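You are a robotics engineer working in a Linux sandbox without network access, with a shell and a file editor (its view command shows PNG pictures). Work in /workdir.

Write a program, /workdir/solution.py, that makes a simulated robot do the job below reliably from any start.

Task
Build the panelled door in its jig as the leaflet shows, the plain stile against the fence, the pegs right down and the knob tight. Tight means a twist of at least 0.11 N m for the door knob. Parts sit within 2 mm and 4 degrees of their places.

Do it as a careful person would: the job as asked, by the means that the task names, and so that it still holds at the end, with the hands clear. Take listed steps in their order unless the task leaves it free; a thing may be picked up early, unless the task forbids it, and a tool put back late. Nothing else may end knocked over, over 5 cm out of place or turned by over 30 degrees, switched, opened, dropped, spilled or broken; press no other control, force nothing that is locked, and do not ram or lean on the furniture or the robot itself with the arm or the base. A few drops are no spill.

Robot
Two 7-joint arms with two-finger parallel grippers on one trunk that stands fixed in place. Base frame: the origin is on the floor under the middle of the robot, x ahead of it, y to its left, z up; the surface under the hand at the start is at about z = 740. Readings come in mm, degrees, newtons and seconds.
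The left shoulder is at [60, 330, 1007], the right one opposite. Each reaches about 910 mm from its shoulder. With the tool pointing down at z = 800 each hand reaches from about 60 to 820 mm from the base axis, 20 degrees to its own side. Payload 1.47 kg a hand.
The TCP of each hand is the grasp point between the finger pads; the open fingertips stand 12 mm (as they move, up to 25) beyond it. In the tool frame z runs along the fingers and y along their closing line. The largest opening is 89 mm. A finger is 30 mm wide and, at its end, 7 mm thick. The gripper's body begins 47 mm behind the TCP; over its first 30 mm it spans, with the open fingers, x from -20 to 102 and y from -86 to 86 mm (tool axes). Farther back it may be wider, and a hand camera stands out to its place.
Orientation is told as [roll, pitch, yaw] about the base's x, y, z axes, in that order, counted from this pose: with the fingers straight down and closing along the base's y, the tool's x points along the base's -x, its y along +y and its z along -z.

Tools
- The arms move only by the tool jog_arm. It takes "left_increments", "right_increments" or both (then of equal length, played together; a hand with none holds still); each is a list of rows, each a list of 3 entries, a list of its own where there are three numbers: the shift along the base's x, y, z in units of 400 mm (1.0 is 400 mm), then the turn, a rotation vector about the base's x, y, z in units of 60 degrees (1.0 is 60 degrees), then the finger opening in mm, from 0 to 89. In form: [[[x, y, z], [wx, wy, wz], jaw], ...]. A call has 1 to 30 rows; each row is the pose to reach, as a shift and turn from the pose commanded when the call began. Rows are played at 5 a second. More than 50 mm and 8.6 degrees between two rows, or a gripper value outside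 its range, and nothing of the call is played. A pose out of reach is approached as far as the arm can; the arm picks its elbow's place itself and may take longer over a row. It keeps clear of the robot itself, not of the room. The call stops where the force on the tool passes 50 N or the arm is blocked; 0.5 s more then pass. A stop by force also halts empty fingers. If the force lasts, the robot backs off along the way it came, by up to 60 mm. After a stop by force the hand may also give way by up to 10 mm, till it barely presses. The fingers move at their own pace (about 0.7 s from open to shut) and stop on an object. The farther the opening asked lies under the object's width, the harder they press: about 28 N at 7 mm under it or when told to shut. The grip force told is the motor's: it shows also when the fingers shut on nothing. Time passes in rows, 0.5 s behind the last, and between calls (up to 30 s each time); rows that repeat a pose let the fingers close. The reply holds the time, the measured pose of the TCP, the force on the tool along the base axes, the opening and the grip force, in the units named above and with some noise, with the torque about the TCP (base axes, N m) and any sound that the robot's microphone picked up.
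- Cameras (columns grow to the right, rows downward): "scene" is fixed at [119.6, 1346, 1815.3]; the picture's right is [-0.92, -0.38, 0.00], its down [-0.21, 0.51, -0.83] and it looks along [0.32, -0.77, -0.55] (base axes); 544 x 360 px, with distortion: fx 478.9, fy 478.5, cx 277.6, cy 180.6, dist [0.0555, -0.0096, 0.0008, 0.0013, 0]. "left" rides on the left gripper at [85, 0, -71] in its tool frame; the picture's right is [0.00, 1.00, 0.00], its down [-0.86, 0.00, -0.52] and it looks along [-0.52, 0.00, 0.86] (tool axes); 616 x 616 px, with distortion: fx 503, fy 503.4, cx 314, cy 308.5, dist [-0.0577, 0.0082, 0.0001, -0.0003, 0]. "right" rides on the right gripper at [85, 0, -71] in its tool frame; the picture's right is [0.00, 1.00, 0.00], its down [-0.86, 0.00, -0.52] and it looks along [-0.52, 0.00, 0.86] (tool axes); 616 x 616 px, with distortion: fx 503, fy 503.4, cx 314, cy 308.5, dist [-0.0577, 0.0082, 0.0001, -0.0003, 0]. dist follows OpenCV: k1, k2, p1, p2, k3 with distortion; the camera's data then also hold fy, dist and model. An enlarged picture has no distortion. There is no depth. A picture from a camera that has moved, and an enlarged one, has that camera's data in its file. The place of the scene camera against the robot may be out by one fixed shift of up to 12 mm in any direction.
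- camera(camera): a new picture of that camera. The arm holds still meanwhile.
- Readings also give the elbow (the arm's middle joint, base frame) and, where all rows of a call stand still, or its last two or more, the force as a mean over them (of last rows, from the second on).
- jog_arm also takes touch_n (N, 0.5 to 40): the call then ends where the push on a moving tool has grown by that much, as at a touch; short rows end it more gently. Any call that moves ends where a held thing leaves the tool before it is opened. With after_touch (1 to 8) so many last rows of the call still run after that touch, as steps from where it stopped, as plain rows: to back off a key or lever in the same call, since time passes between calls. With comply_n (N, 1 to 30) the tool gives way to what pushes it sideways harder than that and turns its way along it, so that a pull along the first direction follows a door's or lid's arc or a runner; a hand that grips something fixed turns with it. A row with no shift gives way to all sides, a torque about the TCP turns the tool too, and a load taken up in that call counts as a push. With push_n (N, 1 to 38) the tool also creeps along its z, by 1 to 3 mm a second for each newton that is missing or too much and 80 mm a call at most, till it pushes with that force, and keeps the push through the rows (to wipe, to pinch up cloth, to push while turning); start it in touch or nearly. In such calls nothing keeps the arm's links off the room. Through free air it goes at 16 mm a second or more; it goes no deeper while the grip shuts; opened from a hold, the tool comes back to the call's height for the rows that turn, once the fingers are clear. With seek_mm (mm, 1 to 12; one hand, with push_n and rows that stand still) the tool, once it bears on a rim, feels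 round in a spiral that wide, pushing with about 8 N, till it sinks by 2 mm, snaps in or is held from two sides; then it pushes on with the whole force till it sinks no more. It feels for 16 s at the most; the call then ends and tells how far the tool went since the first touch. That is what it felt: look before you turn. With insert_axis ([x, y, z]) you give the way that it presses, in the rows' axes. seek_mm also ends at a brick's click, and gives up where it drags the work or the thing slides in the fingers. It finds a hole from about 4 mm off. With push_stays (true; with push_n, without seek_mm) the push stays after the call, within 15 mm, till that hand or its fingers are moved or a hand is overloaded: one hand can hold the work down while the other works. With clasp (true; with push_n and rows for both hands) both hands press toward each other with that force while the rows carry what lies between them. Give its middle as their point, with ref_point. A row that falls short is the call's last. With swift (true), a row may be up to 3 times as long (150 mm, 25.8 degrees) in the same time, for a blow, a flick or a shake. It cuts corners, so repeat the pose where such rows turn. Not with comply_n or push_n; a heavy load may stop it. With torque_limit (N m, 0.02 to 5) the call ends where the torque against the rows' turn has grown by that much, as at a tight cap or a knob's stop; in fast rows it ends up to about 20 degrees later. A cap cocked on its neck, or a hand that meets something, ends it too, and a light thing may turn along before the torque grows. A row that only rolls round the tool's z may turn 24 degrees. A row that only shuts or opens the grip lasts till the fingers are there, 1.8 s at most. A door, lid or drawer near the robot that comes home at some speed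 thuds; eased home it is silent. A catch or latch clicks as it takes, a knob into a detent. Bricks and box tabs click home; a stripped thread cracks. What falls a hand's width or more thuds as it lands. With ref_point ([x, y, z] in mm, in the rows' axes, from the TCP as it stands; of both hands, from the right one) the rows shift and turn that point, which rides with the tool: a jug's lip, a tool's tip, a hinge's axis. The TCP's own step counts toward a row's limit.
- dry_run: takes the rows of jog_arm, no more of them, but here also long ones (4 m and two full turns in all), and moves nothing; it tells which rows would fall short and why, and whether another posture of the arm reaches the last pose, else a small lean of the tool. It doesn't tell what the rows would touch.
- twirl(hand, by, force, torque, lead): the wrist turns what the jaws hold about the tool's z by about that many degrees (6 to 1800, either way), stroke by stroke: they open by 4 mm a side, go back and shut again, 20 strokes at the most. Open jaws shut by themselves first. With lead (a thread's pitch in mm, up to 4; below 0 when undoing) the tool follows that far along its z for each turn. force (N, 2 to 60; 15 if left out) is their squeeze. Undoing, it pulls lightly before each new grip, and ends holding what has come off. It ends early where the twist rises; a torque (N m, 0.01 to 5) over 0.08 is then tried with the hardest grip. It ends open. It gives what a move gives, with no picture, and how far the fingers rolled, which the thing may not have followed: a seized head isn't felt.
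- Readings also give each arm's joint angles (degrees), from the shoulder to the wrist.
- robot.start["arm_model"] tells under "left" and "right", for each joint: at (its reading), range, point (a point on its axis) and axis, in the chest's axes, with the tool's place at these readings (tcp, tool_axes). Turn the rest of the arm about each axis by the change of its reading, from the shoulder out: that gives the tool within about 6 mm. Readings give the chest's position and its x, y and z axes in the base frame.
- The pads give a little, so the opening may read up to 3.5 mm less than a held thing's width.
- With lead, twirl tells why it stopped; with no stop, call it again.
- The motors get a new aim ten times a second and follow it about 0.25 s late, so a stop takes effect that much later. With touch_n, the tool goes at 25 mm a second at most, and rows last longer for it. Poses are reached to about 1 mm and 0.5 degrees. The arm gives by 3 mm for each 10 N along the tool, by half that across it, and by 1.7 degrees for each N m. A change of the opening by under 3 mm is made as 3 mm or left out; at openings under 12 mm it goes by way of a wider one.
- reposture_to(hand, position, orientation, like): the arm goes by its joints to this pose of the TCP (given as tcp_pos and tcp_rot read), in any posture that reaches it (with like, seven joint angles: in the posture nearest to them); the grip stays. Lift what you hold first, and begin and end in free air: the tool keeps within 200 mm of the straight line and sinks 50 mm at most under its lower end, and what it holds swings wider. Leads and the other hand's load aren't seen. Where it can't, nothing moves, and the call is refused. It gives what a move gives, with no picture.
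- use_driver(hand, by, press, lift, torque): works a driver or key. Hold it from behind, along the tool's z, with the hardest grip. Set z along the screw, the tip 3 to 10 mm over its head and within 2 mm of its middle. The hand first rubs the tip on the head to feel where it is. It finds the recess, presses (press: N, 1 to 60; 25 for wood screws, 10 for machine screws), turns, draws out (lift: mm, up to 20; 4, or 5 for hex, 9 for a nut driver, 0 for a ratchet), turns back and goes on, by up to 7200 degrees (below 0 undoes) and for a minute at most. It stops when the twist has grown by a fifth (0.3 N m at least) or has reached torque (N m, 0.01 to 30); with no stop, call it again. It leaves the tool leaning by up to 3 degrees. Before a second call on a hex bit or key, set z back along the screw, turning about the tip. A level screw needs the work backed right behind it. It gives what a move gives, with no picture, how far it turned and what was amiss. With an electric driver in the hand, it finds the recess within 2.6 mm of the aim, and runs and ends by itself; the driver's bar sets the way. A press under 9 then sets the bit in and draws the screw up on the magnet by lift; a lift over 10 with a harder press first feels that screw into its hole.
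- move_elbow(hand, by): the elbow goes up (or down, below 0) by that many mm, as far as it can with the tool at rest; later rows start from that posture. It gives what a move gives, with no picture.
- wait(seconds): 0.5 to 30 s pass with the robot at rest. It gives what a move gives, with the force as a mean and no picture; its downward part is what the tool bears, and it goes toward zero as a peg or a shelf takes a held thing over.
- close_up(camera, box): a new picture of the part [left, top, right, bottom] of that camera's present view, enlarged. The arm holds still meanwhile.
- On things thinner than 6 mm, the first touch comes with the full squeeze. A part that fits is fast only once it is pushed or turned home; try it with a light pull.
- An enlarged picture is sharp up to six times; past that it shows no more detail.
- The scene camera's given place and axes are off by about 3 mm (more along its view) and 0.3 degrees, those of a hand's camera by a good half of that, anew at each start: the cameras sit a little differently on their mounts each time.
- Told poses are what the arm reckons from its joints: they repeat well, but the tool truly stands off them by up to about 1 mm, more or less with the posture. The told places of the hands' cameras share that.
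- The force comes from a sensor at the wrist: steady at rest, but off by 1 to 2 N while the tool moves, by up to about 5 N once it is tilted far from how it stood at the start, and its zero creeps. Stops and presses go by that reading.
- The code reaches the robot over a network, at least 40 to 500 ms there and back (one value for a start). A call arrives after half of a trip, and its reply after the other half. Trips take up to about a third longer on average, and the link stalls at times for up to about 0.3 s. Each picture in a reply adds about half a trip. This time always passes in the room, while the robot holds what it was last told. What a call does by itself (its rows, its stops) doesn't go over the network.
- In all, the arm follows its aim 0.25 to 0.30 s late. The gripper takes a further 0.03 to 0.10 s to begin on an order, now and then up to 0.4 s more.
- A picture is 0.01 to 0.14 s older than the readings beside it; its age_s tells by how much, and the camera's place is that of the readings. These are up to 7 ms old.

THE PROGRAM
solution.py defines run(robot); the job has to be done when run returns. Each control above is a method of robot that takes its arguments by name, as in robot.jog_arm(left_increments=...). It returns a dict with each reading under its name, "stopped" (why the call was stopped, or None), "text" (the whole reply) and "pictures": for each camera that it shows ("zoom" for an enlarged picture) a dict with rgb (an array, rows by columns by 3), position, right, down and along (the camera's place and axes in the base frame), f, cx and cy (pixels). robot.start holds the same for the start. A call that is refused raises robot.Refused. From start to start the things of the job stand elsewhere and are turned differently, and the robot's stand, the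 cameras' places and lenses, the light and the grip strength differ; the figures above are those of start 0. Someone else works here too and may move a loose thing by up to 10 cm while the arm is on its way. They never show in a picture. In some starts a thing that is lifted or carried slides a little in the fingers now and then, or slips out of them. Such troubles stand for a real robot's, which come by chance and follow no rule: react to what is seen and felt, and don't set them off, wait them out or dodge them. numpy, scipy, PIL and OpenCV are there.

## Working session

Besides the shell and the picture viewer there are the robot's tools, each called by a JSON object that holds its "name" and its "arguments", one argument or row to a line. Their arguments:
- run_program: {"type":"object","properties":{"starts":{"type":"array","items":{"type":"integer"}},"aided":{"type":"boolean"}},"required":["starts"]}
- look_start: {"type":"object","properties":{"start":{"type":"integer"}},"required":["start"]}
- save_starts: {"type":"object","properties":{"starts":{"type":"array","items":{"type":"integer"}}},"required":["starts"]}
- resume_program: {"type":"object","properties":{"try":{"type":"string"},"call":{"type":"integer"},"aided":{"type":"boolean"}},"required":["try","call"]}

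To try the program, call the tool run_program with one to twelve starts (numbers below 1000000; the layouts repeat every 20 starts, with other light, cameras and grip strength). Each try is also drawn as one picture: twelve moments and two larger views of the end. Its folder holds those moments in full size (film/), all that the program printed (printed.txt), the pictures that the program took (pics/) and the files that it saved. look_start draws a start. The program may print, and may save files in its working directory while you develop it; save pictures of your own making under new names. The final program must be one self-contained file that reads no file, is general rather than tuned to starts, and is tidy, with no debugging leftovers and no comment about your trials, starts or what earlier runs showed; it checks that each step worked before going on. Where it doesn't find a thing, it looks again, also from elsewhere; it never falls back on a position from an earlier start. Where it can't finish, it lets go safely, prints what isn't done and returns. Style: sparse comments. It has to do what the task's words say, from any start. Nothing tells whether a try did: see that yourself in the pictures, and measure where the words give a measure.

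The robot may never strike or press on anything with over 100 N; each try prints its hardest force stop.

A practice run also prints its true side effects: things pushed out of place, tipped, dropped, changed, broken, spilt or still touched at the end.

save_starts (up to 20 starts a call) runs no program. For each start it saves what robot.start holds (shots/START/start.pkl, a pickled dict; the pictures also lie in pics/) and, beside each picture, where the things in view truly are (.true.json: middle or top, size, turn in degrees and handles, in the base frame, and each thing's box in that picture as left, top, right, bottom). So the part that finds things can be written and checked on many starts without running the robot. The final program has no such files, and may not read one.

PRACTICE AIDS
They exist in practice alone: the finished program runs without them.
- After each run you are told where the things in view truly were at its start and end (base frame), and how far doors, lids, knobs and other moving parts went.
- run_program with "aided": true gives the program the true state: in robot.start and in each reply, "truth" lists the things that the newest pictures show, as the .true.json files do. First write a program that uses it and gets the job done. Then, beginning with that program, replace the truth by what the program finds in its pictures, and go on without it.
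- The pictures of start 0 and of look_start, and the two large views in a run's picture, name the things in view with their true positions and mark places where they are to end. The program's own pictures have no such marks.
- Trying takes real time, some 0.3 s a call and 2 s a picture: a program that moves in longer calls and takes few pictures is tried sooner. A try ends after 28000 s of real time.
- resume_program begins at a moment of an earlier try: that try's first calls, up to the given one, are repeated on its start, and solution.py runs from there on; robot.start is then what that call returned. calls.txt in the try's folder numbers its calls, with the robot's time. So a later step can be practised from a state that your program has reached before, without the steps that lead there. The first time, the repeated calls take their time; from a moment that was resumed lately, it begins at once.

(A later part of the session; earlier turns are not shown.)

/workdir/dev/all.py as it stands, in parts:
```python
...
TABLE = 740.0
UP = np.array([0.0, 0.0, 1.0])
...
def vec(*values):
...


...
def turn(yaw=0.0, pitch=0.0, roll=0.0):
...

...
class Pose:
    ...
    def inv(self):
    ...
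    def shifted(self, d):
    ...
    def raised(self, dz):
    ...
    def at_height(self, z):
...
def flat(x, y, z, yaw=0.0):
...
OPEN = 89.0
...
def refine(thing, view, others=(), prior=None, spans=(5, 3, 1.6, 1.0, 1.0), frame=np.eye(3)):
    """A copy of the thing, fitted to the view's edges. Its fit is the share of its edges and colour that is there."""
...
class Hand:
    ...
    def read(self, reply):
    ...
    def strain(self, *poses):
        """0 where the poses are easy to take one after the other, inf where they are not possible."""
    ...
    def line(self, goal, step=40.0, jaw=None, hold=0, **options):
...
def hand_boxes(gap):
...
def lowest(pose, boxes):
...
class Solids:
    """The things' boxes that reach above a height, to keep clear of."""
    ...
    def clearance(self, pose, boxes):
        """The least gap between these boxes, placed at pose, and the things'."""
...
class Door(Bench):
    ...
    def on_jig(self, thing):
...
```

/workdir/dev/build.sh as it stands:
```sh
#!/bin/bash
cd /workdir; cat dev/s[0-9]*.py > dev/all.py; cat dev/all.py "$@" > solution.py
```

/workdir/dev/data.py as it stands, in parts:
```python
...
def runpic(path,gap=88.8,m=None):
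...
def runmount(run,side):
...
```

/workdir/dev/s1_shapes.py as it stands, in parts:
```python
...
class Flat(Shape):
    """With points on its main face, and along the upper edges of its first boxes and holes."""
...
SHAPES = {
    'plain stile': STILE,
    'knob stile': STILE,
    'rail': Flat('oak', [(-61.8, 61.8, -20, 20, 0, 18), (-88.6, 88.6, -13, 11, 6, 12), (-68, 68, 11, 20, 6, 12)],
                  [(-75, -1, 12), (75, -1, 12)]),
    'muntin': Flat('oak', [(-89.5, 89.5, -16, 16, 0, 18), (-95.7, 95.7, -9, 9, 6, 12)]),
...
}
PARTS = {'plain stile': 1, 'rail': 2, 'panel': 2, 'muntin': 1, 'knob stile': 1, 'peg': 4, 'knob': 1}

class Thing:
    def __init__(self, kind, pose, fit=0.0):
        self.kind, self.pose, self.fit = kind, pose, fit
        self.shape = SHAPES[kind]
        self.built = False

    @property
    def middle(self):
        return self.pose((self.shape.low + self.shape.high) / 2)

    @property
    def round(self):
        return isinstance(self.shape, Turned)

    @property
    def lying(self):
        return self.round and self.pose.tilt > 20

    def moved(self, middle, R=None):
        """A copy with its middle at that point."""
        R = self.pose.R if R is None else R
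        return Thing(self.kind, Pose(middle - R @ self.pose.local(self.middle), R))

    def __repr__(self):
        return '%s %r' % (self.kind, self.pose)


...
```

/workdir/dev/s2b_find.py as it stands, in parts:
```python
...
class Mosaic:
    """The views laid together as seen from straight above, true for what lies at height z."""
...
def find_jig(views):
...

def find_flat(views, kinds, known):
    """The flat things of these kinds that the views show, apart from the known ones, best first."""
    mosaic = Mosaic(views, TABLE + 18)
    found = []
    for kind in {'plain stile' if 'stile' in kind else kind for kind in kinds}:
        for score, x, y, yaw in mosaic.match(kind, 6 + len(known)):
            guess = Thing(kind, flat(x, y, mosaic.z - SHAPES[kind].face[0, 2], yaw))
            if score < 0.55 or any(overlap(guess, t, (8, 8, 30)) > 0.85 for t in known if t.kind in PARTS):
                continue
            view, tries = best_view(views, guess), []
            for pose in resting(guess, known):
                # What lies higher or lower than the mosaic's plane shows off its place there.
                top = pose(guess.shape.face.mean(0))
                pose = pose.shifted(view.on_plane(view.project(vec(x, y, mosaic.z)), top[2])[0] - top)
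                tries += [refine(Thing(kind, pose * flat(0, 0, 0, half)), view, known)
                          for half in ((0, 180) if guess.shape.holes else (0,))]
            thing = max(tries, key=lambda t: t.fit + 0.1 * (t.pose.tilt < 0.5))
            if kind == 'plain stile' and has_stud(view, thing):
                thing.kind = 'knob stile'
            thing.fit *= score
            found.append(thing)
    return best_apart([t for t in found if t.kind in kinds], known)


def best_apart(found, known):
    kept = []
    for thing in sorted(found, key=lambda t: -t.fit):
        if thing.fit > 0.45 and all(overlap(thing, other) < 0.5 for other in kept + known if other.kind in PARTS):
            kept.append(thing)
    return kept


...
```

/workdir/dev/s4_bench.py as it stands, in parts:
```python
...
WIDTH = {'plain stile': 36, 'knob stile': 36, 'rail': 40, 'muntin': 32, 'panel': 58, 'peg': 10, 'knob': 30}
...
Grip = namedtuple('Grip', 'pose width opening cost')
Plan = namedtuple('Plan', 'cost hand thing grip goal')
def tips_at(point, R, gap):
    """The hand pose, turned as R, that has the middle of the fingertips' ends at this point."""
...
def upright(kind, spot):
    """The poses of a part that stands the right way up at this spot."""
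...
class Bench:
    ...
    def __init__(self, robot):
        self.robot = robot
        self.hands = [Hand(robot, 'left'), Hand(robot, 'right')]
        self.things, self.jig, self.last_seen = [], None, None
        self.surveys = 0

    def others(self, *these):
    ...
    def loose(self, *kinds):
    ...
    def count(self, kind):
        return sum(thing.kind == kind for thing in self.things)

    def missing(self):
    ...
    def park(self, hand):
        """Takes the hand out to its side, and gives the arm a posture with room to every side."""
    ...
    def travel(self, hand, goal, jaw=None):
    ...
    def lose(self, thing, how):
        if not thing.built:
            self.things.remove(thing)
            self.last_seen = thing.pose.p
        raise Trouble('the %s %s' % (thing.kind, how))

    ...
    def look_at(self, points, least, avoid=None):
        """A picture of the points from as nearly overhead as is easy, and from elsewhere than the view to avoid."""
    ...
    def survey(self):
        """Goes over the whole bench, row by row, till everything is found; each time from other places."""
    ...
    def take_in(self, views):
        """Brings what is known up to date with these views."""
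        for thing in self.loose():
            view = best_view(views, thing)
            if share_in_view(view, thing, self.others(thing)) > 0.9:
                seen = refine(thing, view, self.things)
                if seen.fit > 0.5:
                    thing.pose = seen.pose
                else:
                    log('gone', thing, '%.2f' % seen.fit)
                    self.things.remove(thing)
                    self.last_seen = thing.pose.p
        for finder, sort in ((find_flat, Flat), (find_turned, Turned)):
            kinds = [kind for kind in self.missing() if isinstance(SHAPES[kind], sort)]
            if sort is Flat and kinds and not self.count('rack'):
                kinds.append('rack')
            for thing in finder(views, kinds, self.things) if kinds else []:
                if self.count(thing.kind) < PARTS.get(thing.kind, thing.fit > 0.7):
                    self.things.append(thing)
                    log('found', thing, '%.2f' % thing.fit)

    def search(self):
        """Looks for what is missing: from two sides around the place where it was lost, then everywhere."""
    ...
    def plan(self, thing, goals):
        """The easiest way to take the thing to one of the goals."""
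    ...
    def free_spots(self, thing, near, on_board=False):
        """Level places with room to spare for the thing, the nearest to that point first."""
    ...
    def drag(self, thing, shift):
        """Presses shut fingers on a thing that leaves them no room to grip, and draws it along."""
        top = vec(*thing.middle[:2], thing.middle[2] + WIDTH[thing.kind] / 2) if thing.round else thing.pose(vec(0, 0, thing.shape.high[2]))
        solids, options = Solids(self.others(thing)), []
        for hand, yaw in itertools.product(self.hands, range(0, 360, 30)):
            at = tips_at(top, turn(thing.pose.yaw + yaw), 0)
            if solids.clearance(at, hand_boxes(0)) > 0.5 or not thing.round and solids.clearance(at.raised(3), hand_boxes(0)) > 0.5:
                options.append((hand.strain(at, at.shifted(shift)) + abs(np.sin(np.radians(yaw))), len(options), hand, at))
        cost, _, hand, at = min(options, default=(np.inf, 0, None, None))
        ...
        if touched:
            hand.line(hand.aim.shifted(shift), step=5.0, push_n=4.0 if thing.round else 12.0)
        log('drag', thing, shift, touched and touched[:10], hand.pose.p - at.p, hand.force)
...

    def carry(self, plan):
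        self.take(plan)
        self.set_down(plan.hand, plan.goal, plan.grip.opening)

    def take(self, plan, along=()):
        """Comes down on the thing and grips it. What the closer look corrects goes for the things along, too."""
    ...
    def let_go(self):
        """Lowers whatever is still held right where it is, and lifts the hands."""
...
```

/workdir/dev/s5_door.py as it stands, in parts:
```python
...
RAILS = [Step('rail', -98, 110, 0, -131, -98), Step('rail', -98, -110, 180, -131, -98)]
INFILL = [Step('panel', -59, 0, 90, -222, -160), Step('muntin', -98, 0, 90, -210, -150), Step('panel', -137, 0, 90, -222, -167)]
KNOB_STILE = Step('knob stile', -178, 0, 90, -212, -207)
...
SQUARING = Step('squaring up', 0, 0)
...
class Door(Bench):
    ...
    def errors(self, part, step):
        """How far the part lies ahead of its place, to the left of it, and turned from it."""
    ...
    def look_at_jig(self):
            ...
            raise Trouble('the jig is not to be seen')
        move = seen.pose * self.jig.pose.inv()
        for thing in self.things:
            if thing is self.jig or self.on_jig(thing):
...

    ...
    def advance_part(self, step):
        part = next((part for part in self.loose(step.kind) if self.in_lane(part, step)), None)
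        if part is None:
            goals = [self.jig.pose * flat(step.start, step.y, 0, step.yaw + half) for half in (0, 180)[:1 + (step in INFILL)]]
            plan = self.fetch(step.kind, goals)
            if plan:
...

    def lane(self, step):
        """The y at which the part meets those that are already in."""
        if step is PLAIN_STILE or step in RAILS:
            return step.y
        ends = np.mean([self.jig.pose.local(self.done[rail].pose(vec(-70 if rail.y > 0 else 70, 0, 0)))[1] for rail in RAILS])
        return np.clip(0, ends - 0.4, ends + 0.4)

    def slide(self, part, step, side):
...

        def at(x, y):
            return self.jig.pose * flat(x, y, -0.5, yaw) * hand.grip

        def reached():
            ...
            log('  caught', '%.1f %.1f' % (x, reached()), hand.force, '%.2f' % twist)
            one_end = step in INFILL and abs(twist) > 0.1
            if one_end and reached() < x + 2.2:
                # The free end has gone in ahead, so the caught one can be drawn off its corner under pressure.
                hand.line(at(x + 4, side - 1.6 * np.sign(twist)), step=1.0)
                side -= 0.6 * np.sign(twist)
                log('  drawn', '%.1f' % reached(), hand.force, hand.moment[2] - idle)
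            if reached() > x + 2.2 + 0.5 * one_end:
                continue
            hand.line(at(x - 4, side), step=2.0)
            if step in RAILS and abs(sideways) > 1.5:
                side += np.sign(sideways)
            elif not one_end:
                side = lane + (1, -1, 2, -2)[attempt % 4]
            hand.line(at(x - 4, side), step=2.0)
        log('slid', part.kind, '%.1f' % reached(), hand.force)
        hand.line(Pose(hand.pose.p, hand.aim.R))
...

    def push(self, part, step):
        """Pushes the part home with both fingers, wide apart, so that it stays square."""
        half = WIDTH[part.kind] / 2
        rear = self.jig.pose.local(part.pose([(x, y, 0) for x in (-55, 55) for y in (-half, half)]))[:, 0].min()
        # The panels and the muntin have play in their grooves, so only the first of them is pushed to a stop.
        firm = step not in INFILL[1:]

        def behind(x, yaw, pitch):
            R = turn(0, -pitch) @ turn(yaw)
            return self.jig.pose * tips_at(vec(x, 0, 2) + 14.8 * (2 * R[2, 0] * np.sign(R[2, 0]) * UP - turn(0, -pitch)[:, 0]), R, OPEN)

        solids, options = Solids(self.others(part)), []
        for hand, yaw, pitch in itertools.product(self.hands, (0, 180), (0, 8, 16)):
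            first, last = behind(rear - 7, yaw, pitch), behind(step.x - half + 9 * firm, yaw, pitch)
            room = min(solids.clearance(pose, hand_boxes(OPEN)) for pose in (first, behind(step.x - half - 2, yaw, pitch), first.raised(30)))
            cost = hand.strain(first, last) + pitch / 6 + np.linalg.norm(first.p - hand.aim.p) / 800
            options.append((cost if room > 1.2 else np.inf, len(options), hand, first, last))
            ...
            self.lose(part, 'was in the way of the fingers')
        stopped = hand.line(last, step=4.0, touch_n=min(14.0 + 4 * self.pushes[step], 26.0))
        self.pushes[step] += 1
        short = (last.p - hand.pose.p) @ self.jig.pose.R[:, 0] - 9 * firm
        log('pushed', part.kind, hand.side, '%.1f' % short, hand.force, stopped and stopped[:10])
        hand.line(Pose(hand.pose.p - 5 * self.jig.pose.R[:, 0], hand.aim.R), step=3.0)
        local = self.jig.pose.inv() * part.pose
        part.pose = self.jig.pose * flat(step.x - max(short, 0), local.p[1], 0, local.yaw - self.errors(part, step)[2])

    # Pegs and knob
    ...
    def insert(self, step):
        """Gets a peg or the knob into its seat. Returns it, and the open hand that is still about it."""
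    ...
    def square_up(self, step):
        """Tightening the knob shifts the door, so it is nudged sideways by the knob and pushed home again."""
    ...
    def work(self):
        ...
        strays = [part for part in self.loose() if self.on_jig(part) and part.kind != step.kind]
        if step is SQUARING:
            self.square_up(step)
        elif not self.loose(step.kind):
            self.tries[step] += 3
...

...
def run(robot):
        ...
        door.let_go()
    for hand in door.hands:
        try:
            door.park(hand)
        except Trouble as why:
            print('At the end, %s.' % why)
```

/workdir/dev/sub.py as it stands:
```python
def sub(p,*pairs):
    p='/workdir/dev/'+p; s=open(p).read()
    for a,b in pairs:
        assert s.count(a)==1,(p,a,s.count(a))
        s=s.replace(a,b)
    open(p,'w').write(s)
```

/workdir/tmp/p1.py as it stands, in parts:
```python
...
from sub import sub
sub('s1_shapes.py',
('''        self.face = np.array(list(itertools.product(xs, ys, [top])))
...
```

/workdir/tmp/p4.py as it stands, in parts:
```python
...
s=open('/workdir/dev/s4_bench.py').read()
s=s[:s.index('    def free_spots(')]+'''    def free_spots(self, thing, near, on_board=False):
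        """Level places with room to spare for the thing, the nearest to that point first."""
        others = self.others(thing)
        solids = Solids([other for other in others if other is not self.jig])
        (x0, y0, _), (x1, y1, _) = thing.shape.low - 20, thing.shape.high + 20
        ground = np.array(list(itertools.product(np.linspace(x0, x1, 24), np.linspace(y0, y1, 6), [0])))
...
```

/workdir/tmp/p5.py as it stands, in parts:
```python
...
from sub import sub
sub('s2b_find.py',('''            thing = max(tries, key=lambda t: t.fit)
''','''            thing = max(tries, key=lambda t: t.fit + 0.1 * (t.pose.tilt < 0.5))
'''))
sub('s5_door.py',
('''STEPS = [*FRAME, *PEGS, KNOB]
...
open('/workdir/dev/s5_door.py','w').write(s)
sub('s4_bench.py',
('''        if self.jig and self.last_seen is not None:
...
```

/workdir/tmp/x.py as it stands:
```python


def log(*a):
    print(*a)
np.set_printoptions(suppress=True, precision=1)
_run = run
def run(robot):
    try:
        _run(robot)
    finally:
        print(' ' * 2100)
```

View /workdir/tmp/a.png

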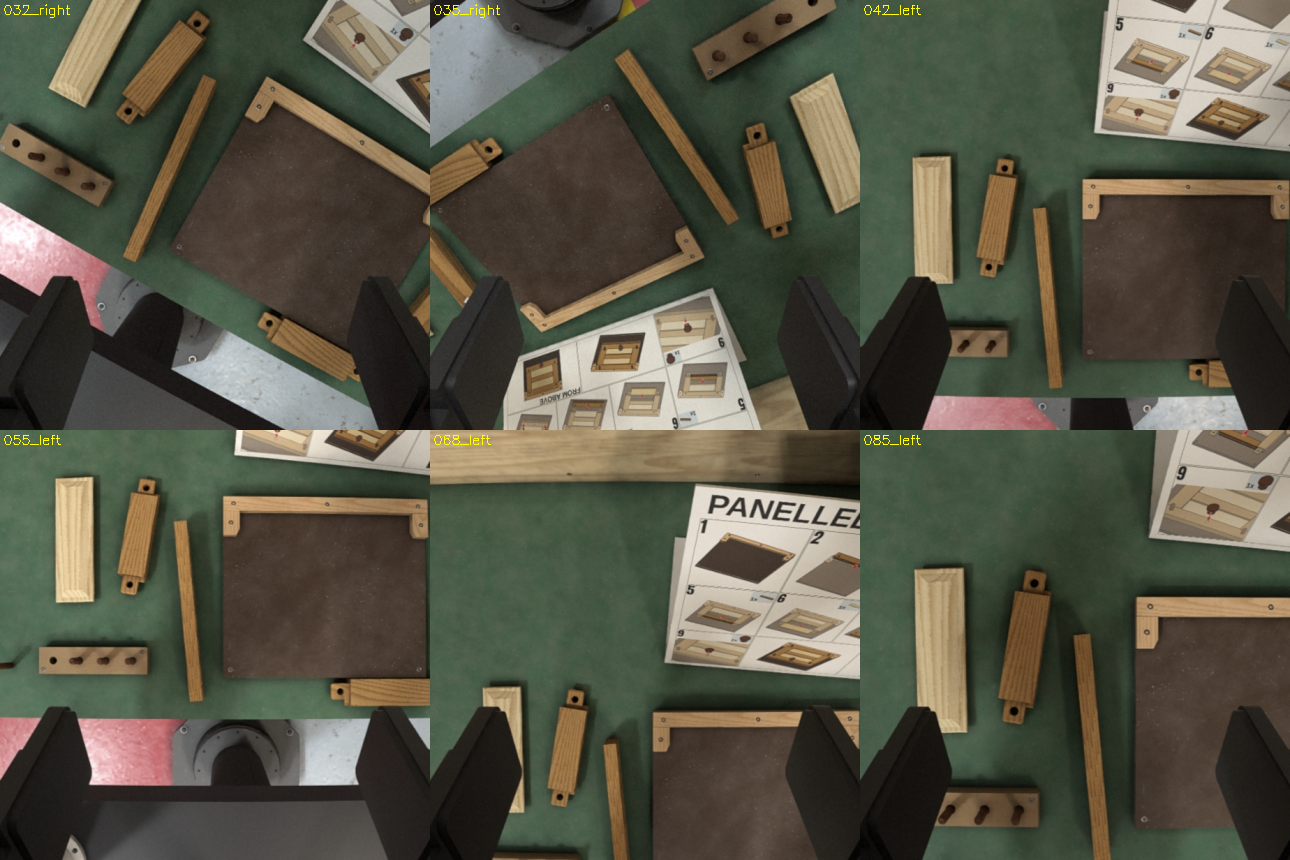

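```bash
cd /workdir; cat > tmp/t.py <<'EOF'
import sys; sys.path.insert(0,'dev')
from sub import sub
sub('s5_door.py',
("""        move = seen.pose * self.jig.pose.inv()
""","""        move = flat(*seen.pose.p, seen.pose.yaw) * flat(*self.jig.pose.p, self.jig.pose.yaw).inv()
"""),
("""        def at(x, y):
            return self.jig.pose * flat(x, y, -0.5, yaw) * hand.grip
""","""        def at(x, y, slant=0.0):
            return self.jig.pose * flat(x, y - WIDTH[part.kind] / 2 * np.radians(slant), -0.5, yaw + slant) * hand.grip
"""),
("""            one_end = step in INFILL and abs(twist) > 0.1
            if one_end and reached() < x + 2.2:
                # The free end has gone in ahead, so the caught one can be drawn off its corner under pressure.
                hand.line(at(x + 4, side - 1.6 * np.sign(twist)), step=1.0)
                side -= 0.6 * np.sign(twist)
                log('  drawn', '%.1f' % reached(), hand.force, hand.moment[2] - idle)
            if reached() > x + 2.2 + 0.5 * one_end:
                continue
            hand.line(at(x - 4, side), step=2.0)
            if step in RAILS and abs(sideways) > 1.5:
                side += np.sign(sideways)
            elif not one_end:
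                side = lane + (1, -1, 2, -2)[attempt % 4]
            hand.line(at(x - 4, side), step=2.0)
""","""            if reached() > x + 2.2:
                continue
            if step in INFILL and abs(twist) > 0.1:
                # The free end goes in ahead and makes room, so that the caught one clears its corner.
                slant = 3.0 * np.sign(twist)
                hand.line(at(x - 1.5, side, slant), step=2.0)
                side -= 0.9 * np.sign(twist)
                hand.line(at(x - 1.5, side, slant), step=2.0)
                hand.line(at(x + 4, side), step=2.0, touch_n=8.0)
                log('  slanted', '%.1f' % reached(), hand.force)
            else:
                hand.line(at(x - 4, side), step=2.0)
                side = side + np.sign(sideways) if step in RAILS and abs(sideways) > 1.5 else lane + (1, -1, 2, -2)[attempt % 4]
                hand.line(at(x - 4, side), step=2.0)
"""),
("""    def push(self, part, step):
        \"\"\"Pushes the part home with both fingers, wide apart, so that it stays square.\"\"\"
        half = WIDTH[part.kind] / 2
        rear = self.jig.pose.local(part.pose([(x, y, 0) for x in (-55, 55) for y in (-half, half)]))[:, 0].min()
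        # The panels and the muntin have play in their grooves, so only the first of them is pushed to a stop.
        firm = step not in INFILL[1:]

        def behind(x, yaw, pitch):
            R = turn(0, -pitch) @ turn(yaw)
            return self.jig.pose * tips_at(vec(x, 0, 2) + 14.8 * (2 * R[2, 0] * np.sign(R[2, 0]) * UP - turn(0, -pitch)[:, 0]), R, OPEN)

        solids, options = Solids(self.others(part)), []
        for hand, yaw, pitch in itertools.product(self.hands, (0, 180), (0, 8, 16)):
            first, last = behind(rear - 7, yaw, pitch), behind(step.x - half + 9 * firm, yaw, pitch)
            room = min(solids.clearance(pose, hand_boxes(OPEN)) for pose in (first, behind(step.x - half - 2, yaw, pitch), first.raised(30)))
""","""    def shove(self, part, place, beyond, force):
        \"\"\"Pushes the part along the x of its place with both fingers, wide apart, so that it stays square.

        Returns how far short of the place it stopped.\"\"\"
        half = WIDTH[part.kind] / 2
        rear = place.local(part.pose([(x, y, 0) for x in (-55, 55) for y in (-half, half)]))[:, 0].min()

        def behind(x, yaw, pitch):
            R = turn(0, -pitch) @ turn(yaw)
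            return place * tips_at(vec(x, 0, 2) + 14.8 * (2 * abs(R[2, 0]) * UP - turn(0, -pitch)[:, 0]), R, OPEN)

        solids, options = Solids(self.others(part)), []
        for hand, yaw, pitch in itertools.product(self.hands, (0, 180), (0, 8, 16)):
            first, last = behind(rear - 7, yaw, pitch), behind(beyond - half, yaw, pitch)
            room = min(solids.clearance(pose, hand_boxes(OPEN)) for pose in (first, behind(-half - 2, yaw, pitch), first.raised(30)))
"""),
("""        stopped = hand.line(last, step=4.0, touch_n=min(14.0 + 4 * self.pushes[step], 26.0))
        self.pushes[step] += 1
        short = (last.p - hand.pose.p) @ self.jig.pose.R[:, 0] - 9 * firm
        log('pushed', part.kind, hand.side, '%.1f' % short, hand.force, stopped and stopped[:10])
        hand.line(Pose(hand.pose.p - 5 * self.jig.pose.R[:, 0], hand.aim.R), step=3.0)
        local = self.jig.pose.inv() * part.pose
        part.pose = self.jig.pose * flat(step.x - max(short, 0), local.p[1], 0, local.yaw - self.errors(part, step)[2])
""","""        hand.line(last, step=4.0, touch_n=force)
        short = (last.p - hand.pose.p) @ place.R[:, 0] - beyond
        log('pushed', part.kind, hand.side, '%.1f' % short, hand.force)
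        hand.line(Pose(hand.pose.p - 5 * place.R[:, 0], hand.aim.R), step=3.0)
        return max(short, 0)

    def push(self, part, step):
        # The panels and the muntin have play in their grooves, so only the first of them is pushed to a stop.
        short = self.shove(part, self.jig.pose * flat(step.x, 0, 0), 9 * (step not in INFILL[1:]), min(14.0 + 4 * self.pushes[step], 26.0))
        self.pushes[step] += 1
        local = self.jig.pose.inv() * part.pose
        part.pose = self.jig.pose * flat(step.x - short, local.p[1], 0, local.yaw - self.errors(part, step)[2])

    def close_in(self, step):
        \"\"\"Pushes a rail that has swung outward back to its place.\"\"\"
        rail = self.done[step]
        self.shove(rail, self.jig.pose * flat(step.x, step.y, 0, -90 * np.sign(step.y)), 0, 6.0)
        rail.pose = self.jig.pose * flat(step.x + self.errors(rail, step)[0], step.y, 0, step.yaw)
"""),
("""        if part is None:
            goals =""","""        splayed = [rail for rail in RAILS if step is KNOB_STILE and abs(self.tenon(rail)) > abs(rail.y) + 1.8]
        if splayed and self.tries[step] % 3 == 1:
            self.close_in(splayed[0])
        elif part is None:
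            goals ="""),
("""    def lane(self, step):
""","""    def tenon(self, rail):
        \"\"\"The y of the rail's free end.\"\"\"
        return self.jig.pose.local(self.done[rail].pose(vec(-70 * np.sign(rail.y), 0, 0)))[1]

    def lane(self, step):
"""),
("""        ends = np.mean([self.jig.pose.local(self.done[rail].pose(vec(-70 if rail.y > 0 else 70, 0, 0)))[1] for rail in RAILS])
""","""        ends = np.mean([self.tenon(rail) for rail in RAILS])
"""),
("""        if step is SQUARING:
            self.square_up(step)
""","""        if self.loose(*ON_EDGE):
            self.topple(self.loose(*ON_EDGE)[0])
        elif step is SQUARING:
            self.square_up(step)
"""),
)
sub('s1_shapes.py',
("""PARTS = {""","""ON_EDGE = {kind + ' on edge': kind for kind in ('plain stile', 'knob stile', 'rail', 'muntin')}
for name, (length, width, _) in ((name, np.ptp(SHAPES[kind].boxes[0], axis=1)) for name, kind in ON_EDGE.items()):
    SHAPES[name] = Flat('oak', [(-length / 2, length / 2, -9, 9, 0, width)])
PARTS = {"""))
sub('s2b_find.py',
("""def find_flat(views, kinds, known):""","""def find_flat(views, kinds, known, height=18):"""),
("""Mosaic(views, TABLE + 18)""","""Mosaic(views, TABLE + height)"""),
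("""{'plain stile' if 'stile' in kind else kind for kind in kinds}""","""{'plain stile' if kind == 'knob stile' else kind for kind in kinds}"""),
("""def best_apart(""","""def find_on_edge(views, kinds, known):
    return find_flat(views, [name for name, kind in ON_EDGE.items() if kind in kinds], known, 38)


def best_apart("""))
sub('s4_bench.py',
("""        return sum(thing.kind == kind for thing in self.things)
""","""        return sum(thing.kind.startswith(ON_EDGE.get(kind, kind)) and (kind != 'knob' or thing.round) for thing in self.things)
"""),
("""    def carry(self, plan):
""","""    def topple(self, thing):
        \"\"\"Rolls a part that has come to stand on its edge back onto its face, with any stud upward.\"\"\"
        view = self.look_at(thing.pose(thing.shape.face), 200)
        seen = refine(thing, view, self.things)
        log('topple', thing, seen, '%.2f' % seen.fit)
        if seen.fit < 0.4:
            self.lose(thing, 'is not where it was')
        thing.pose = seen.pose
        walls, across = Solids(self.others(thing), above=thing.pose.p[2] + 2.5), thing.pose.R[:, 1]

        def merit(side):
            stud = refine(Thing('stud', thing.pose * Pose((0, -9 * side, 18), turn(roll=90 * side))), view)
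            room = walls.clearance(thing.pose.shifted(27 * side * across), thing.shape.boxes)
            log('  side', side, '%.2f %.1f' % (stud.fit, room))
            return stud.fit if ON_EDGE[thing.kind] == 'knob stile' else room

        self.drag(thing, 28 * max((1, -1), key=merit) * across)

    def carry(self, plan):
"""),
("push_n=4.0 if thing.round else 12.0","push_n=4.0 if thing.round or thing.kind in ON_EDGE else 12.0"))
EOF
python tmp/t.py; dev/build.sh tmp/x.py; cat > tmp/t2.py <<'EOF'
from data import *
import time
m={s:runmount('025_start1',s) for s in ('left','right')}
P='/workdir/runs/025_start1/pics/'
for names in (['032_right','035_right'],['042_left'],['055_left'],['085_left']):
    V=[runpic(P+n+'.png',m=m[n.split('_')[1]]) for n in names]
    t=time.time()
    known=find_flat(V,['rail','panel','rack'],[])
    jig=find_jig(V); known+=[jig] if jig else []
    t=time.time()
    print(names,[(x,round(x.fit,2)) for x in find_on_edge(V,['plain stile','rail','muntin'],known)], time.time()-t)
EOF
dev/py tmp/t2.py
```

```text
['032_right', '035_right'] [(plain stile on edge (453.3, 103.0, 740.0 | yaw 5.1, tilt 0.0), np.float64(0.98)), (rail on edge (518.6, 109.8, 740.0 | yaw 5.3, tilt 0.0), np.float64(0.71)), (muntin on edge (495.1, 106.3, 740.0 | yaw 5.1, tilt 0.0), np.float64(0.71)), (muntin on edge (413.0, 98.9, 740.0 | yaw 5.1, tilt 0.0), np.float64(0.69)), (rail on edge (385.4, 97.3, 740.0 | yaw 5.2, tilt 0.0), np.float64(0.67))] 1.928753137588501
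['042_left'] [(plain stile on edge (451.6, 105.3, 740.0 | yaw 5.3, tilt 0.0), np.float64(0.99)), (rail on edge (385.3, 98.8, 740.0 | yaw 5.3, tilt 0.0), np.float64(0.7)), (rail on edge (519.7, 111.2, 740.0 | yaw 5.3, tilt 0.0), np.float64(0.7)), (muntin on edge (408.9, 102.0, 740.0 | yaw 5.3, tilt 0.0), np.float64(0.69)), (muntin on edge (492.3, 109.8, 740.0 | yaw 5.3, tilt 0.0), np.float64(0.69))] 1.3343467712402344
['055_left'] [(plain stile on edge (451.4, 105.5, 740.0 | yaw 5.3, tilt 0.0), np.float64(0.99)), (muntin on edge (493.1, 109.7, 740.0 | yaw 5.3, tilt 0.0), np.float64(0.75)), (muntin on edge (410.6, 102.0, 740.0 | yaw 5.3, tilt 0.0), np.float64(0.69)), (rail on edge (384.3, 98.8, 740.0 | yaw 5.3, tilt 0.0), np.float64(0.67)), (rail on edge (517.8, 111.2, 740.0 | yaw 5.3, tilt 0.0), np.float64(0.66))] 1.468592882156372
['085_left'] [(muntin on edge (492.7, 108.8, 740.0 | yaw 5.3, tilt 0.0), np.float64(0.72)), (rail on edge (520.0, 111.5, 740.0 | yaw 5.4, tilt 0.0), np.float64(0.71))] 1.2269008159637451
```

```bash
cd /workdir; cat > tmp/t.py <<'EOF'
import sys; sys.path.insert(0,'dev')
from sub import sub
sub('s1_shapes.py',
("""for name, (length, width, _) in ((name, np.ptp(SHAPES[kind].boxes[0], axis=1)) for name, kind in ON_EDGE.items()):
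    SHAPES[name] = Flat('oak', [(-length / 2, length / 2, -9, 9, 0, width)])
""","""SHAPES.update({name: Flat('oak', [(*SHAPES[kind].boxes[0, 0], -9, 9, 0, np.ptp(SHAPES[kind].boxes[0, 1]))])
               for name, kind in ON_EDGE.items()})
"""),
("""        self.shape = SHAPES[kind]
        self.built""","""        self.shape, self.part = SHAPES[kind], ON_EDGE.get(kind, kind)
        self.built"""))
sub('s2b_find.py',
("""    return find_flat(views, [name for name, kind in ON_EDGE.items() if kind in kinds], known, 38)
""","""    names = [name for name, kind in ON_EDGE.items() if kind in kinds]
    return [thing for thing in find_flat(views, names, known, 38) if thing.fit > 0.65 and thing.pose.tilt < 5] if names else []
"""))
sub('s4_bench.py',
("""sum(thing.kind.startswith(ON_EDGE.get(kind, kind)) and (kind != 'knob' or thing.round) for thing in self.things)""","""sum(thing.part == kind for thing in self.things)"""),
("""        self.surveys = 0
""","""        self.surveys, self.disturbed = 0, False
"""),
("""            self.last_seen = thing.pose.p
        raise Trouble""","""            self.last_seen, self.disturbed = thing.pose.p, True
        raise Trouble"""),
("""        for finder, sort in ((find_flat, Flat), (find_turned, Turned)):
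""","""        for finder, sort in [(find_flat, Flat)] + [(find_on_edge, Flat)] * self.disturbed + [(find_turned, Turned)]:
"""),
("""                if self.count(thing.kind) < PARTS.get(thing.kind, thing.fit > 0.7):""","""                if self.count(thing.part) < PARTS.get(thing.part, thing.fit > 0.7):"""),
("""stud.fit if ON_EDGE[thing.kind] == 'knob stile' else room""","""stud.fit if thing.part == 'knob stile' else room"""))
sub('s5_door.py',
("""    for hand in door.hands:
        try:
            door.park(hand)
        except Trouble as why:
            print('At the end, %s.' % why)
""","""    for hand in door.hands:
        if not hand.parked:
            hand.line(hand.aim.at_height(max(hand.aim.p[2], TABLE + 260)))
"""))
EOF
python tmp/t.py; cat > tmp/edge.py <<'EOF'


def log(*a):
    print(*a)
np.set_printoptions(suppress=True, precision=1)
def run(robot):
    door = Door(robot)
    door.survey()
    rng = np.random.default_rng(int(robot.start['pictures']['left']['f'] * 100))
    for thing in door.loose('plain stile', 'knob stile', 'rail', 'muntin'):
        try:
            spot = next(door.free_spots(thing, vec(door.jig.pose.p[0] - 100, thing.pose.p[1] * 1.3), True))
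            best = None
            for hand, yaw, roll, half in itertools.product(door.hands, (0, 180), (58, -58), (0, 180)):
                w = WIDTH[thing.kind]
                grip = Grip(tips_at(vec(0, 0, 9), turn(yaw), w), w, w + 10, 0)
                goal = spot * flat(0, 0, 0, half) * Pose((0, 0, 9), turn(roll=roll)) * Pose((0, 0, -9))
                at = goal * grip.pose
                at = at.raised(spot.p[2] + 5 - lowest(at, hand_boxes(OPEN)))
                cost = hand.strain(thing.pose * grip.pose, at) + rng.random() * 0.5 + 100 * (Solids(door.others(thing)).clearance(at, hand_boxes(OPEN)) < 3)
                if best is None or cost < best[0]:
                    best = cost, hand, grip, at
            cost, hand, grip, at = best
            print('EDGE', thing, cost, at)
            if cost > 50: continue
            door.take(Plan(0, hand, thing, grip, None))
            door.travel(hand, at.raised(20))
            hand.line(at, step=5.0, touch_n=4.0)
            hand.held = None
            hand.line(hand.aim, jaw=OPEN, hold=2)
            hand.line(hand.aim.shifted(40 * hand.aim.R[:, 2]))
            hand.line(hand.aim.raised(60))
            door.things.remove(thing); door.last_seen, door.disturbed = spot.p, True
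            for _ in range(3):
                try:
                    door.search()
                    if not door.loose(*ON_EDGE): break
                    door.topple(door.loose(*ON_EDGE)[0])
                except Trouble as why:
                    print('Trying again', why)
        except Trouble as why:
            print('Trying again', why); door.let_go()
    for hand in door.hands: door.park(hand)
    print(' ' * 2100)
EOF
dev/build.sh tmp/edge.py
```

```text
(no output)
```

{"name": "run_program", "arguments": {
  "starts": [0,2,19]
}}

```text
start 0: the program ran to its end; ended at 518 s after 232 calls; force stops 0; side effects: none; picture: runs/026_start0/film.png
truly, at the start (base frame, mm): plain stile middle [640.0, 216.0, 749.0], turned -7.0 degrees; knob stile middle [631.0, -198.0, 755.0], turned 2.0 degrees; muntin middle [703.0, -523.0, 749.0], turned -157.0 degrees; door rail middle [685.0, 285.0, 749.0], turned 90.0 degrees; door panel middle [749.0, 373.0, 748.0], turned 8.0 degrees; door rail middle [710.0, -272.0, 749.0], turned -81.0 degrees; door panel middle [813.0, -363.0, 748.0], turned -179.0 degrees; walnut peg middle [620.0, 382.0, 760.0], turned 33.0 degrees; walnut peg middle [530.0, 370.0, 764.0], turned -90.0 degrees; walnut peg middle [530.0, 330.0, 764.0], turned -90.0 degrees; walnut peg middle [530.0, 290.0, 764.0], turned -90.0 degrees; door knob middle [493.0, -260.0, 754.0], turned 19.0 degrees
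truly, at the end (base frame, mm): plain stile middle [640.0, 216.0, 749.0], turned -7.0 degrees; knob stile middle [631.0, -198.0, 755.0], turned 2.0 degrees; door rail middle [685.0, 285.0, 749.0], turned 90.0 degrees; door panel middle [749.0, 373.0, 748.0], turned 8.0 degrees; door panel middle [813.0, -363.0, 748.0], turned -179.0 degrees; walnut peg middle [620.0, 382.0, 760.0], turned 33.0 degrees; walnut peg middle [530.0, 370.0, 764.0], turned -90.0 degrees; walnut peg middle [530.0, 330.0, 764.0], turned -90.0 degrees; walnut peg middle [530.0, 290.0, 764.0], turned -90.0 degrees
49.3]
drag knob stile on edge (632.8, -207.3, 740.0 | yaw 2.1, tilt 0.0) [  1. -28.   0.] None [ 0.2 -0.3 -6.1] [-0.2  0.2  0.1]
Trying again the knob stile on edge has been drawn aside
go left None (400.0, 480.0, 1040.0 | yaw 150.0, tilt 0.0) [-98.6, 79.3, 129.4, 118.7, -58.5, 117.3, 1.8]
go right None (400.0, -480.0, 1040.0 | yaw -150.0, tilt 0.0) [-87.3, 91.2, 136.4, 117.3, -65.6, 130.7, 8.9]

start 2: the program ran to its end; ended at 409 s after 198 calls; force stops 0; side effects: none; picture: runs/026_start2/film.png
truly, at the start (base frame, mm): plain stile middle [620.0, 257.0, 749.0], turned -179.0 degrees; knob stile middle [578.0, -153.0, 755.0], turned -6.0 degrees; muntin middle [659.0, -420.0, 749.0], turned 179.0 degrees; door rail middle [613.0, 352.0, 749.0], turned 81.0 degrees; door panel middle [687.0, 480.0, 748.0], turned 166.0 degrees; door rail middle [654.0, -234.0, 749.0], turned -92.0 degrees; door panel middle [640.0, -316.0, 748.0], turned 0.0 degrees; walnut peg middle [556.0, 537.0, 760.0], turned -125.0 degrees; walnut peg middle [480.0, 420.0, 764.0], turned -90.0 degrees; walnut peg middle [480.0, 380.0, 764.0], turned -90.0 degrees;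 walnut peg middle [480.0, 340.0, 764.0], turned -90.0 degrees; door knob middle [490.0, -267.0, 754.0], turned 59.0 degrees
truly, at the end (base frame, mm): plain stile middle [620.0, 257.0, 749.0], turned -179.0 degrees; knob stile middle [579.0, -138.0, 755.0], turned -4.0 degrees; muntin middle [600.0, -446.0, 749.0], turned -180.0 degrees; door rail middle [613.0, 352.0, 749.0], turned 81.0 degrees; door panel middle [687.0, 480.0, 748.0], turned 166.0 degrees; door rail middle [621.0, -224.0, 749.0], turned -90.0 degrees; door panel middle [640.0, -316.0, 748.0], turned 0.0 degrees; walnut peg middle [556.0, 537.0, 760.0], turned -125.0 degrees; walnut peg middle [480.0, 420.0, 764.0], turned -90.0 degrees; walnut peg middle [480.0, 380.0, 764.0], turned -90.0 degrees; walnut peg middle [480.0, 340.0, 764.0], turned -90.0 degrees; door knob middle [490.0, -267.0, 754.0], turned 59.0 degrees
drag knob stile on edge (568.9, -145.9, 740.0 | yaw 175.5, tilt 0.0) [ 2.2 27.9  0. ] None [ 0.2 -0.3 -6.4] [ 0.5 -0.2 -0.1]
Trying again the knob stile on edge has been drawn aside
go left None (400.0, 480.0, 1040.0 | yaw 150.0, tilt 0.0) [-108.6, 67.2, 125.5, 120.3, -51.1, 105.6, -5.4]
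go right None (400.0, -480.0, 1040.0 | yaw -150.0, tilt 0.0) [-105.7, 71.2, 126.6, 119.9, -53.4, 109.0, -3.1]

start 19: the program ran to its end; ended at 213 s after 86 calls; force stops 0; side effects: none; picture: runs/026_start19/film.png
truly, at the start (base frame, mm): plain stile middle [604.0, 254.0, 749.0], turned -8.0 degrees; knob stile middle [595.0, -156.0, 755.0], turned -2.0 degrees; muntin middle [560.0, -467.0, 749.0], turned 5.0 degrees; door rail middle [620.0, 335.0, 749.0], turned 90.0 degrees; door panel middle [671.0, 456.0, 748.0], turned 160.0 degrees; door rail middle [589.0, -231.0, 749.0], turned 83.0 degrees; door panel middle [573.0, -328.0, 748.0], turned -4.0 degrees; walnut peg middle [449.0, 519.0, 760.0], turned -62.0 degrees; walnut peg middle [485.0, 456.0, 745.0], turned 38.0 degrees; walnut peg middle [367.0, 264.0, 760.0], turned 23.0 degrees; door knob middle [412.0, -160.0, 754.0], turned -160.0 degrees; leaflet middle [867.0, -43.0, 873.0], turned -87.0 degrees
truly, at the end (base frame, mm): plain stile middle [604.0, 253.0, 749.0], turned -8.0 degrees; knob stile middle [595.0, -156.0, 755.0], turned -2.0 degrees; muntin middle [479.0, -464.0, 749.0], turned 5.0 degrees; door rail middle [571.0, 364.0, 749.0], turned 91.0 degrees; door panel middle [671.0, 456.0, 748.0], turned 160.0 degrees; door rail middle [589.0, -231.0, 749.0], turned 83.0 degrees; door panel middle [573.0, -328.0, 748.0], turned -4.0 degrees; walnut peg middle [449.0, 519.0, 760.0], turned -62.0 degrees; walnut peg middle [485.0, 456.0, 745.0], turned 38.0 degrees; walnut peg middle [430.0, 380.0, 764.0], turned -90.0 degrees; walnut peg middle [367.0, 264.0, 760.0], turned 23.0 degrees
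180.0, tilt 31.2) [-26.3, 42.2, 88.4, 69.6, -66.7, 82.6, 47.2]
EDGE rail (589.0, -231.3, 740.0 | yaw -6.9, tilt 0.0) 100.08460617119796 (549.9, -230.2, 796.4 | yaw 179.9, tilt 58.0)
go left None (400.0, 480.0, 1040.0 | yaw 150.0, tilt 0.0) [-105.6, 71.0, 126.4, 119.9, -53.6, 108.9, -3.1]
go right None (400.0, -480.0, 1040.0 | yaw -150.0, tilt 0.0) [-103.8, 73.4, 127.3, 119.7, -55.0, 111.3, -1.6]
```

```bash
cd /workdir; for s in 0 2 19; do echo == $s; awk '/^EDGE/{s=1} s' runs/026_start$s/printed.txt | grep -v "^go\|^ *$\|^repost\|^take" | cut -c1-170; done
```

```text
== 0
EDGE plain stile (639.8, 216.9, 740.0 | yaw -6.7, tilt 0.0) 100.47172744811473 (649.2, 239.4, 796.4 | yaw -180.0, tilt 58.0)
EDGE muntin (701.6, -523.6, 740.0 | yaw 22.8, tilt 0.0) 0.11733787191672226 (649.3, -460.3, 796.4 | yaw -180.0, tilt 58.0)
found muntin on edge (650.3, -474.3, 740.0 | yaw 177.1, tilt 0.0) 0.87
found knob stile on edge (632.6, -205.4, 740.0 | yaw 2.0, tilt 0.0) 0.73
topple muntin on edge (650.3, -474.3, 740.0 | yaw 177.1, tilt 0.0) muntin on edge (650.6, -469.4, 740.0 | yaw 177.1, tilt 0.0) 0.91
  side 1 0.06 96.8
  side -1 0.05 42.8
drag muntin on edge (650.6, -469.4, 740.0 | yaw 177.1, tilt 0.0) [ -1.4 -28.    0. ] stopped in [ -1.6 -28.1  -0.1] [ 0.6 -0.8  1.6]
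Trying again the muntin on edge has been drawn aside
found muntin (649.5, -488.4, 740.0 | yaw 177.1, tilt 0.0) 0.96
topple knob stile on edge (632.6, -205.4, 740.0 | yaw 2.0, tilt 0.0) knob stile on edge (632.7, -207.4, 740.0 | yaw 2.1, tilt 0.0) 0.42
  side 1 0.04 10.5
  side -1 0.21 -1.6
drag knob stile on edge (632.7, -207.4, 740.0 | yaw 2.1, tilt 0.0) [  1. -28.   0.] None [ 0.1  0.6 -6.6] [0.1 0.2 0.5]
Trying again the knob stile on edge has been drawn aside
EDGE rail (685.4, 284.5, 740.0 | yaw 0.1, tilt 0.0) 100.00461013686669 (669.1, 438.4, 796.4 | yaw -180.0, tilt 58.0)
EDGE rail (707.9, -273.7, 740.0 | yaw -171.1, tilt 0.0) 0.12519473309727425 (628.9, -361.3, 796.4 | yaw 90.0, tilt 58.0)
found rail (656.2, -360.7, 740.0 | yaw 88.6, tilt 0.0) 0.91
found knob stile on edge (632.7, -190.3, 740.0 | yaw 2.0, tilt 0.0) 0.74
topple knob stile on edge (632.7, -190.3, 740.0 | yaw 2.0, tilt 0.0) knob stile on edge (632.7, -190.7, 740.0 | yaw 2.0, tilt 0.0) 0.47
  side 1 0.06 -6.1
  side -1 0.07 14.8
drag knob stile on edge (632.7, -190.7, 740.0 | yaw 2.0, tilt 0.0) [  1. -28.   0.] None [ 0.4 -0.2 -5.8] [0.  0.3 0.8]
Trying again the knob stile on edge has been drawn aside
found knob stile on edge (625.6, -206.3, 740.0 | yaw 2.0, tilt 0.0) 0.74
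topple knob stile on edge (625.6, -206.3, 740.0 | yaw 2.0, tilt 0.0) knob stile on edge (621.8, -207.8, 740.0 | yaw 1.9, tilt 0.0) 0.47
  side 1 0.10 11.2
  side -1 0.07 -1.0
drag knob stile on edge (621.8, -207.8, 740.0 | yaw 1.9, tilt 0.0) [-0.9 28.   0. ] None [ 0.   0.6 -6.5] [-0.5  0.6  0.1]
Trying again the knob stile on edge has been drawn aside
found knob stile on edge (632.8, -205.5, 740.0 | yaw 2.0, tilt 0.0) 0.72
topple knob stile on edge (632.8, -205.5, 740.0 | yaw 2.0, tilt 0.0) knob stile on edge (632.8, -207.3, 740.0 | yaw 2.1, tilt 0.0) 0.42
  side 1 0.11 10.5
  side -1 0.14 -1.5
drag knob stile on edge (632.8, -207.3, 740.0 | yaw 2.1, tilt 0.0) [  1. -28.   0.] None [ 0.2 -0.3 -6.1] [-0.2  0.2  0.1]
Trying again the knob stile on edge has been drawn aside
== 2
EDGE plain stile (619.7, 257.4, 740.0 | yaw -179.2, tilt 0.0) 100.22873545043609 (601.2, 249.1, 796.4 | yaw 179.9, tilt 58.0)
EDGE rail (612.8, 352.5, 740.0 | yaw -9.4, tilt 0.0) 100.00696328380019 (621.5, 410.0, 796.4 | yaw 179.9, tilt 58.0)
EDGE muntin (658.8, -419.1, 740.0 | yaw 179.1, tilt 0.0) 0.0372064167524066 (599.9, -451.2, 796.4 | yaw 179.9, tilt 58.0)
found muntin on edge (600.2, -428.0, 740.0 | yaw -0.1, tilt 0.0) 0.94
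found knob stile on edge (572.0, -159.2, 740.0 | yaw 173.8, tilt 0.0) 0.76
topple muntin on edge (600.2, -428.0, 740.0 | yaw -0.1, tilt 0.0) muntin on edge (600.0, -428.3, 740.0 | yaw -0.2, tilt 0.0) 0.97
  side 1 0.06 46.7
  side -1 0.08 100.7
SHORT right [ 0.  -0.5 -3.5] [0. 0. 0.] [-64.3, 50.8, 62.0, 104.3, -52.7, 59.4, 19.6] 
drag muntin on edge (600.0, -428.3, 740.0 | yaw -0.2, tilt 0.0) [ -0.1 -28.    0. ] stopped in [ -0.1 -27.9  -4.1] [ 0.2 -0.3 -0.1]
Trying again the muntin on edge has been drawn aside
found muntin (600.3, -446.6, 740.0 | yaw -0.0, tilt 0.0) 0.96
topple knob stile on edge (572.0, -159.2, 740.0 | yaw 173.8, tilt 0.0) knob stile on edge (567.4, -160.4, 740.0 | yaw 173.8, tilt 0.0) 0.47
  side 1 0.10 5.3
  side -1 0.10 6.9
drag knob stile on edge (567.4, -160.4, 740.0 | yaw 173.8, tilt 0.0) [ 3.  27.8  0. ] None [ 0.2  0.5 -6.2] [0.2 0.  0. ]
Trying again the knob stile on edge has been drawn aside
EDGE rail (653.7, -233.8, 740.0 | yaw 178.1, tilt 0.0) 0.24368405629244838 (620.4, -210.0, 796.4 | yaw 179.9, tilt 58.0)
found rail (620.1, -222.9, 740.0 | yaw -179.9, tilt 0.0) 0.81
found knob stile on edge (580.7, -129.5, 740.0 | yaw 175.6, tilt 0.0) 0.70
topple knob stile on edge (580.7, -129.5, 740.0 | yaw 175.6, tilt 0.0) knob stile on edge (580.6, -130.0, 740.0 | yaw 175.5, tilt 0.0) 0.47
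  side 1 0.13 28.5
  side -1 0.07 -12.0
drag knob stile on edge (580.6, -130.0, 740.0 | yaw 175.5, tilt 0.0) [ -2.2 -27.9   0. ] None [ 0.2  0.1 -5.9] [ 0.4 -0.1  0. ]
Trying again the knob stile on edge has been drawn aside
found knob stile on edge (573.6, -130.3, 740.0 | yaw 175.5, tilt 0.0) 0.71
topple knob stile on edge (573.6, -130.3, 740.0 | yaw 175.5, tilt 0.0) knob stile on edge (569.9, -129.6, 740.0 | yaw 175.5, tilt 0.0) 0.53
  side 1 0.09 29.0
  side -1 0.12 -12.0
drag knob stile on edge (569.9, -129.6, 740.0 | yaw 175.5, tilt 0.0) [ 2.2 27.9 -0. ] None [ 0.5 -0.1 -5.9] [0.3 0.1 0.2]
Trying again the knob stile on edge has been drawn aside
found knob stile on edge (573.0, -145.5, 740.0 | yaw 175.6, tilt 0.0) 0.75
topple knob stile on edge (573.0, -145.5, 740.0 | yaw 175.6, tilt 0.0) knob stile on edge (568.9, -145.9, 740.0 | yaw 175.5, tilt 0.0) 0.48
  side 1 0.04 12.8
  side -1 0.09 -4.2
drag knob stile on edge (568.9, -145.9, 740.0 | yaw 175.5, tilt 0.0) [ 2.2 27.9  0. ] None [ 0.2 -0.3 -6.4] [ 0.5 -0.2 -0.1]
Trying again the knob stile on edge has been drawn aside
== 19
EDGE knob stile (595.3, -156.8, 740.0 | yaw -2.1, tilt 0.0) 100.2137047383178 (589.9, -171.3, 796.4 | yaw 179.9, tilt 58.0)
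EDGE muntin (559.6, -467.0, 740.0 | yaw 5.0, tilt 0.0) 0.23812834871628885 (549.6, -451.5, 796.4 | yaw 179.9, tilt 58.0)
came down (560.6, -467.3, 781.7 | yaw -174.8, tilt 0.2) (560.0, -467.1, 773.7 | yaw -174.9, tilt 0.0)
Trying again the muntin was in the way of the fingers
EDGE rail (620.8, 334.8, 740.0 | yaw -0.4, tilt 0.0) 0.004610136866692649 (570.5, 349.1, 796.4 | yaw 179.9, tilt 58.0)
found rail (570.5, 363.0, 740.0 | yaw 1.1, tilt 0.0) 0.89
found muntin (478.4, -464.7, 740.0 | yaw 5.0, tilt 0.0) 0.95
EDGE rail (589.0, -231.3, 740.0 | yaw -6.9, tilt 0.0) 100.08460617119796 (549.9, -230.2, 796.4 | yaw 179.9, tilt 58.0)
```

```bash
cd /workdir; cat > tmp/t.py <<'EOF'
import sys; sys.path.insert(0,'dev')
from sub import sub
sub('s1_shapes.py',
("""        self.shape, self.part = SHAPES[kind], ON_EDGE.get(kind, kind)
""","""        self.shape = SHAPES[kind]
"""),
("""    @property
    def middle(self):""","""    @property
    def part(self):
        return ON_EDGE.get(self.kind, self.kind)

    @property
    def middle(self):"""))
sub('s2b_find.py',("thing.fit > 0.65 and thing.pose.tilt < 5","thing.fit > 0.7 and thing.pose.tilt < 5"))
sub('s4_bench.py',("""        if seen.fit < 0.4:
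            self.lose(thing, 'is not where it was')""","""        if seen.fit < 0.6:
            self.lose(thing, 'is not where it was')"""))
EOF
python tmp/t.py; python - <<'EOF'
s=open('/workdir/tmp/edge.py').read()
s=s.replace("spot = next(door.free_spots(thing, vec(door.jig.pose.p[0] - 100, thing.pose.p[1] * 1.3), True))","home = thing.pose; kind = thing.kind\n            spot = door.jig.pose * flat(-140, 0, 0, 90)")
s=s.replace("(58, -58)","(63, -63)").replace("rng.random() * 0.5","rng.random() * 1.5")
s=s.replace("""        except Trouble as why:
            print('Trying again', why); door.let_go()""","""            for part in door.loose(kind):
                if door.on_jig(part):
                    door.carry(door.plan(part, upright(kind, home)))
        except Trouble as why:
            print('Trying again', why); door.let_go()""")
s=s.replace("print('EDGE', thing, cost, at)","print('EDGE', thing, 'groove z %.1f' % -(at * grip.pose.inv()).R[2, 1], cost)")
open('/workdir/tmp/edge.py','w').write(s)
EOF
dev/build.sh tmp/edge.py
```

```text
(no output)
```

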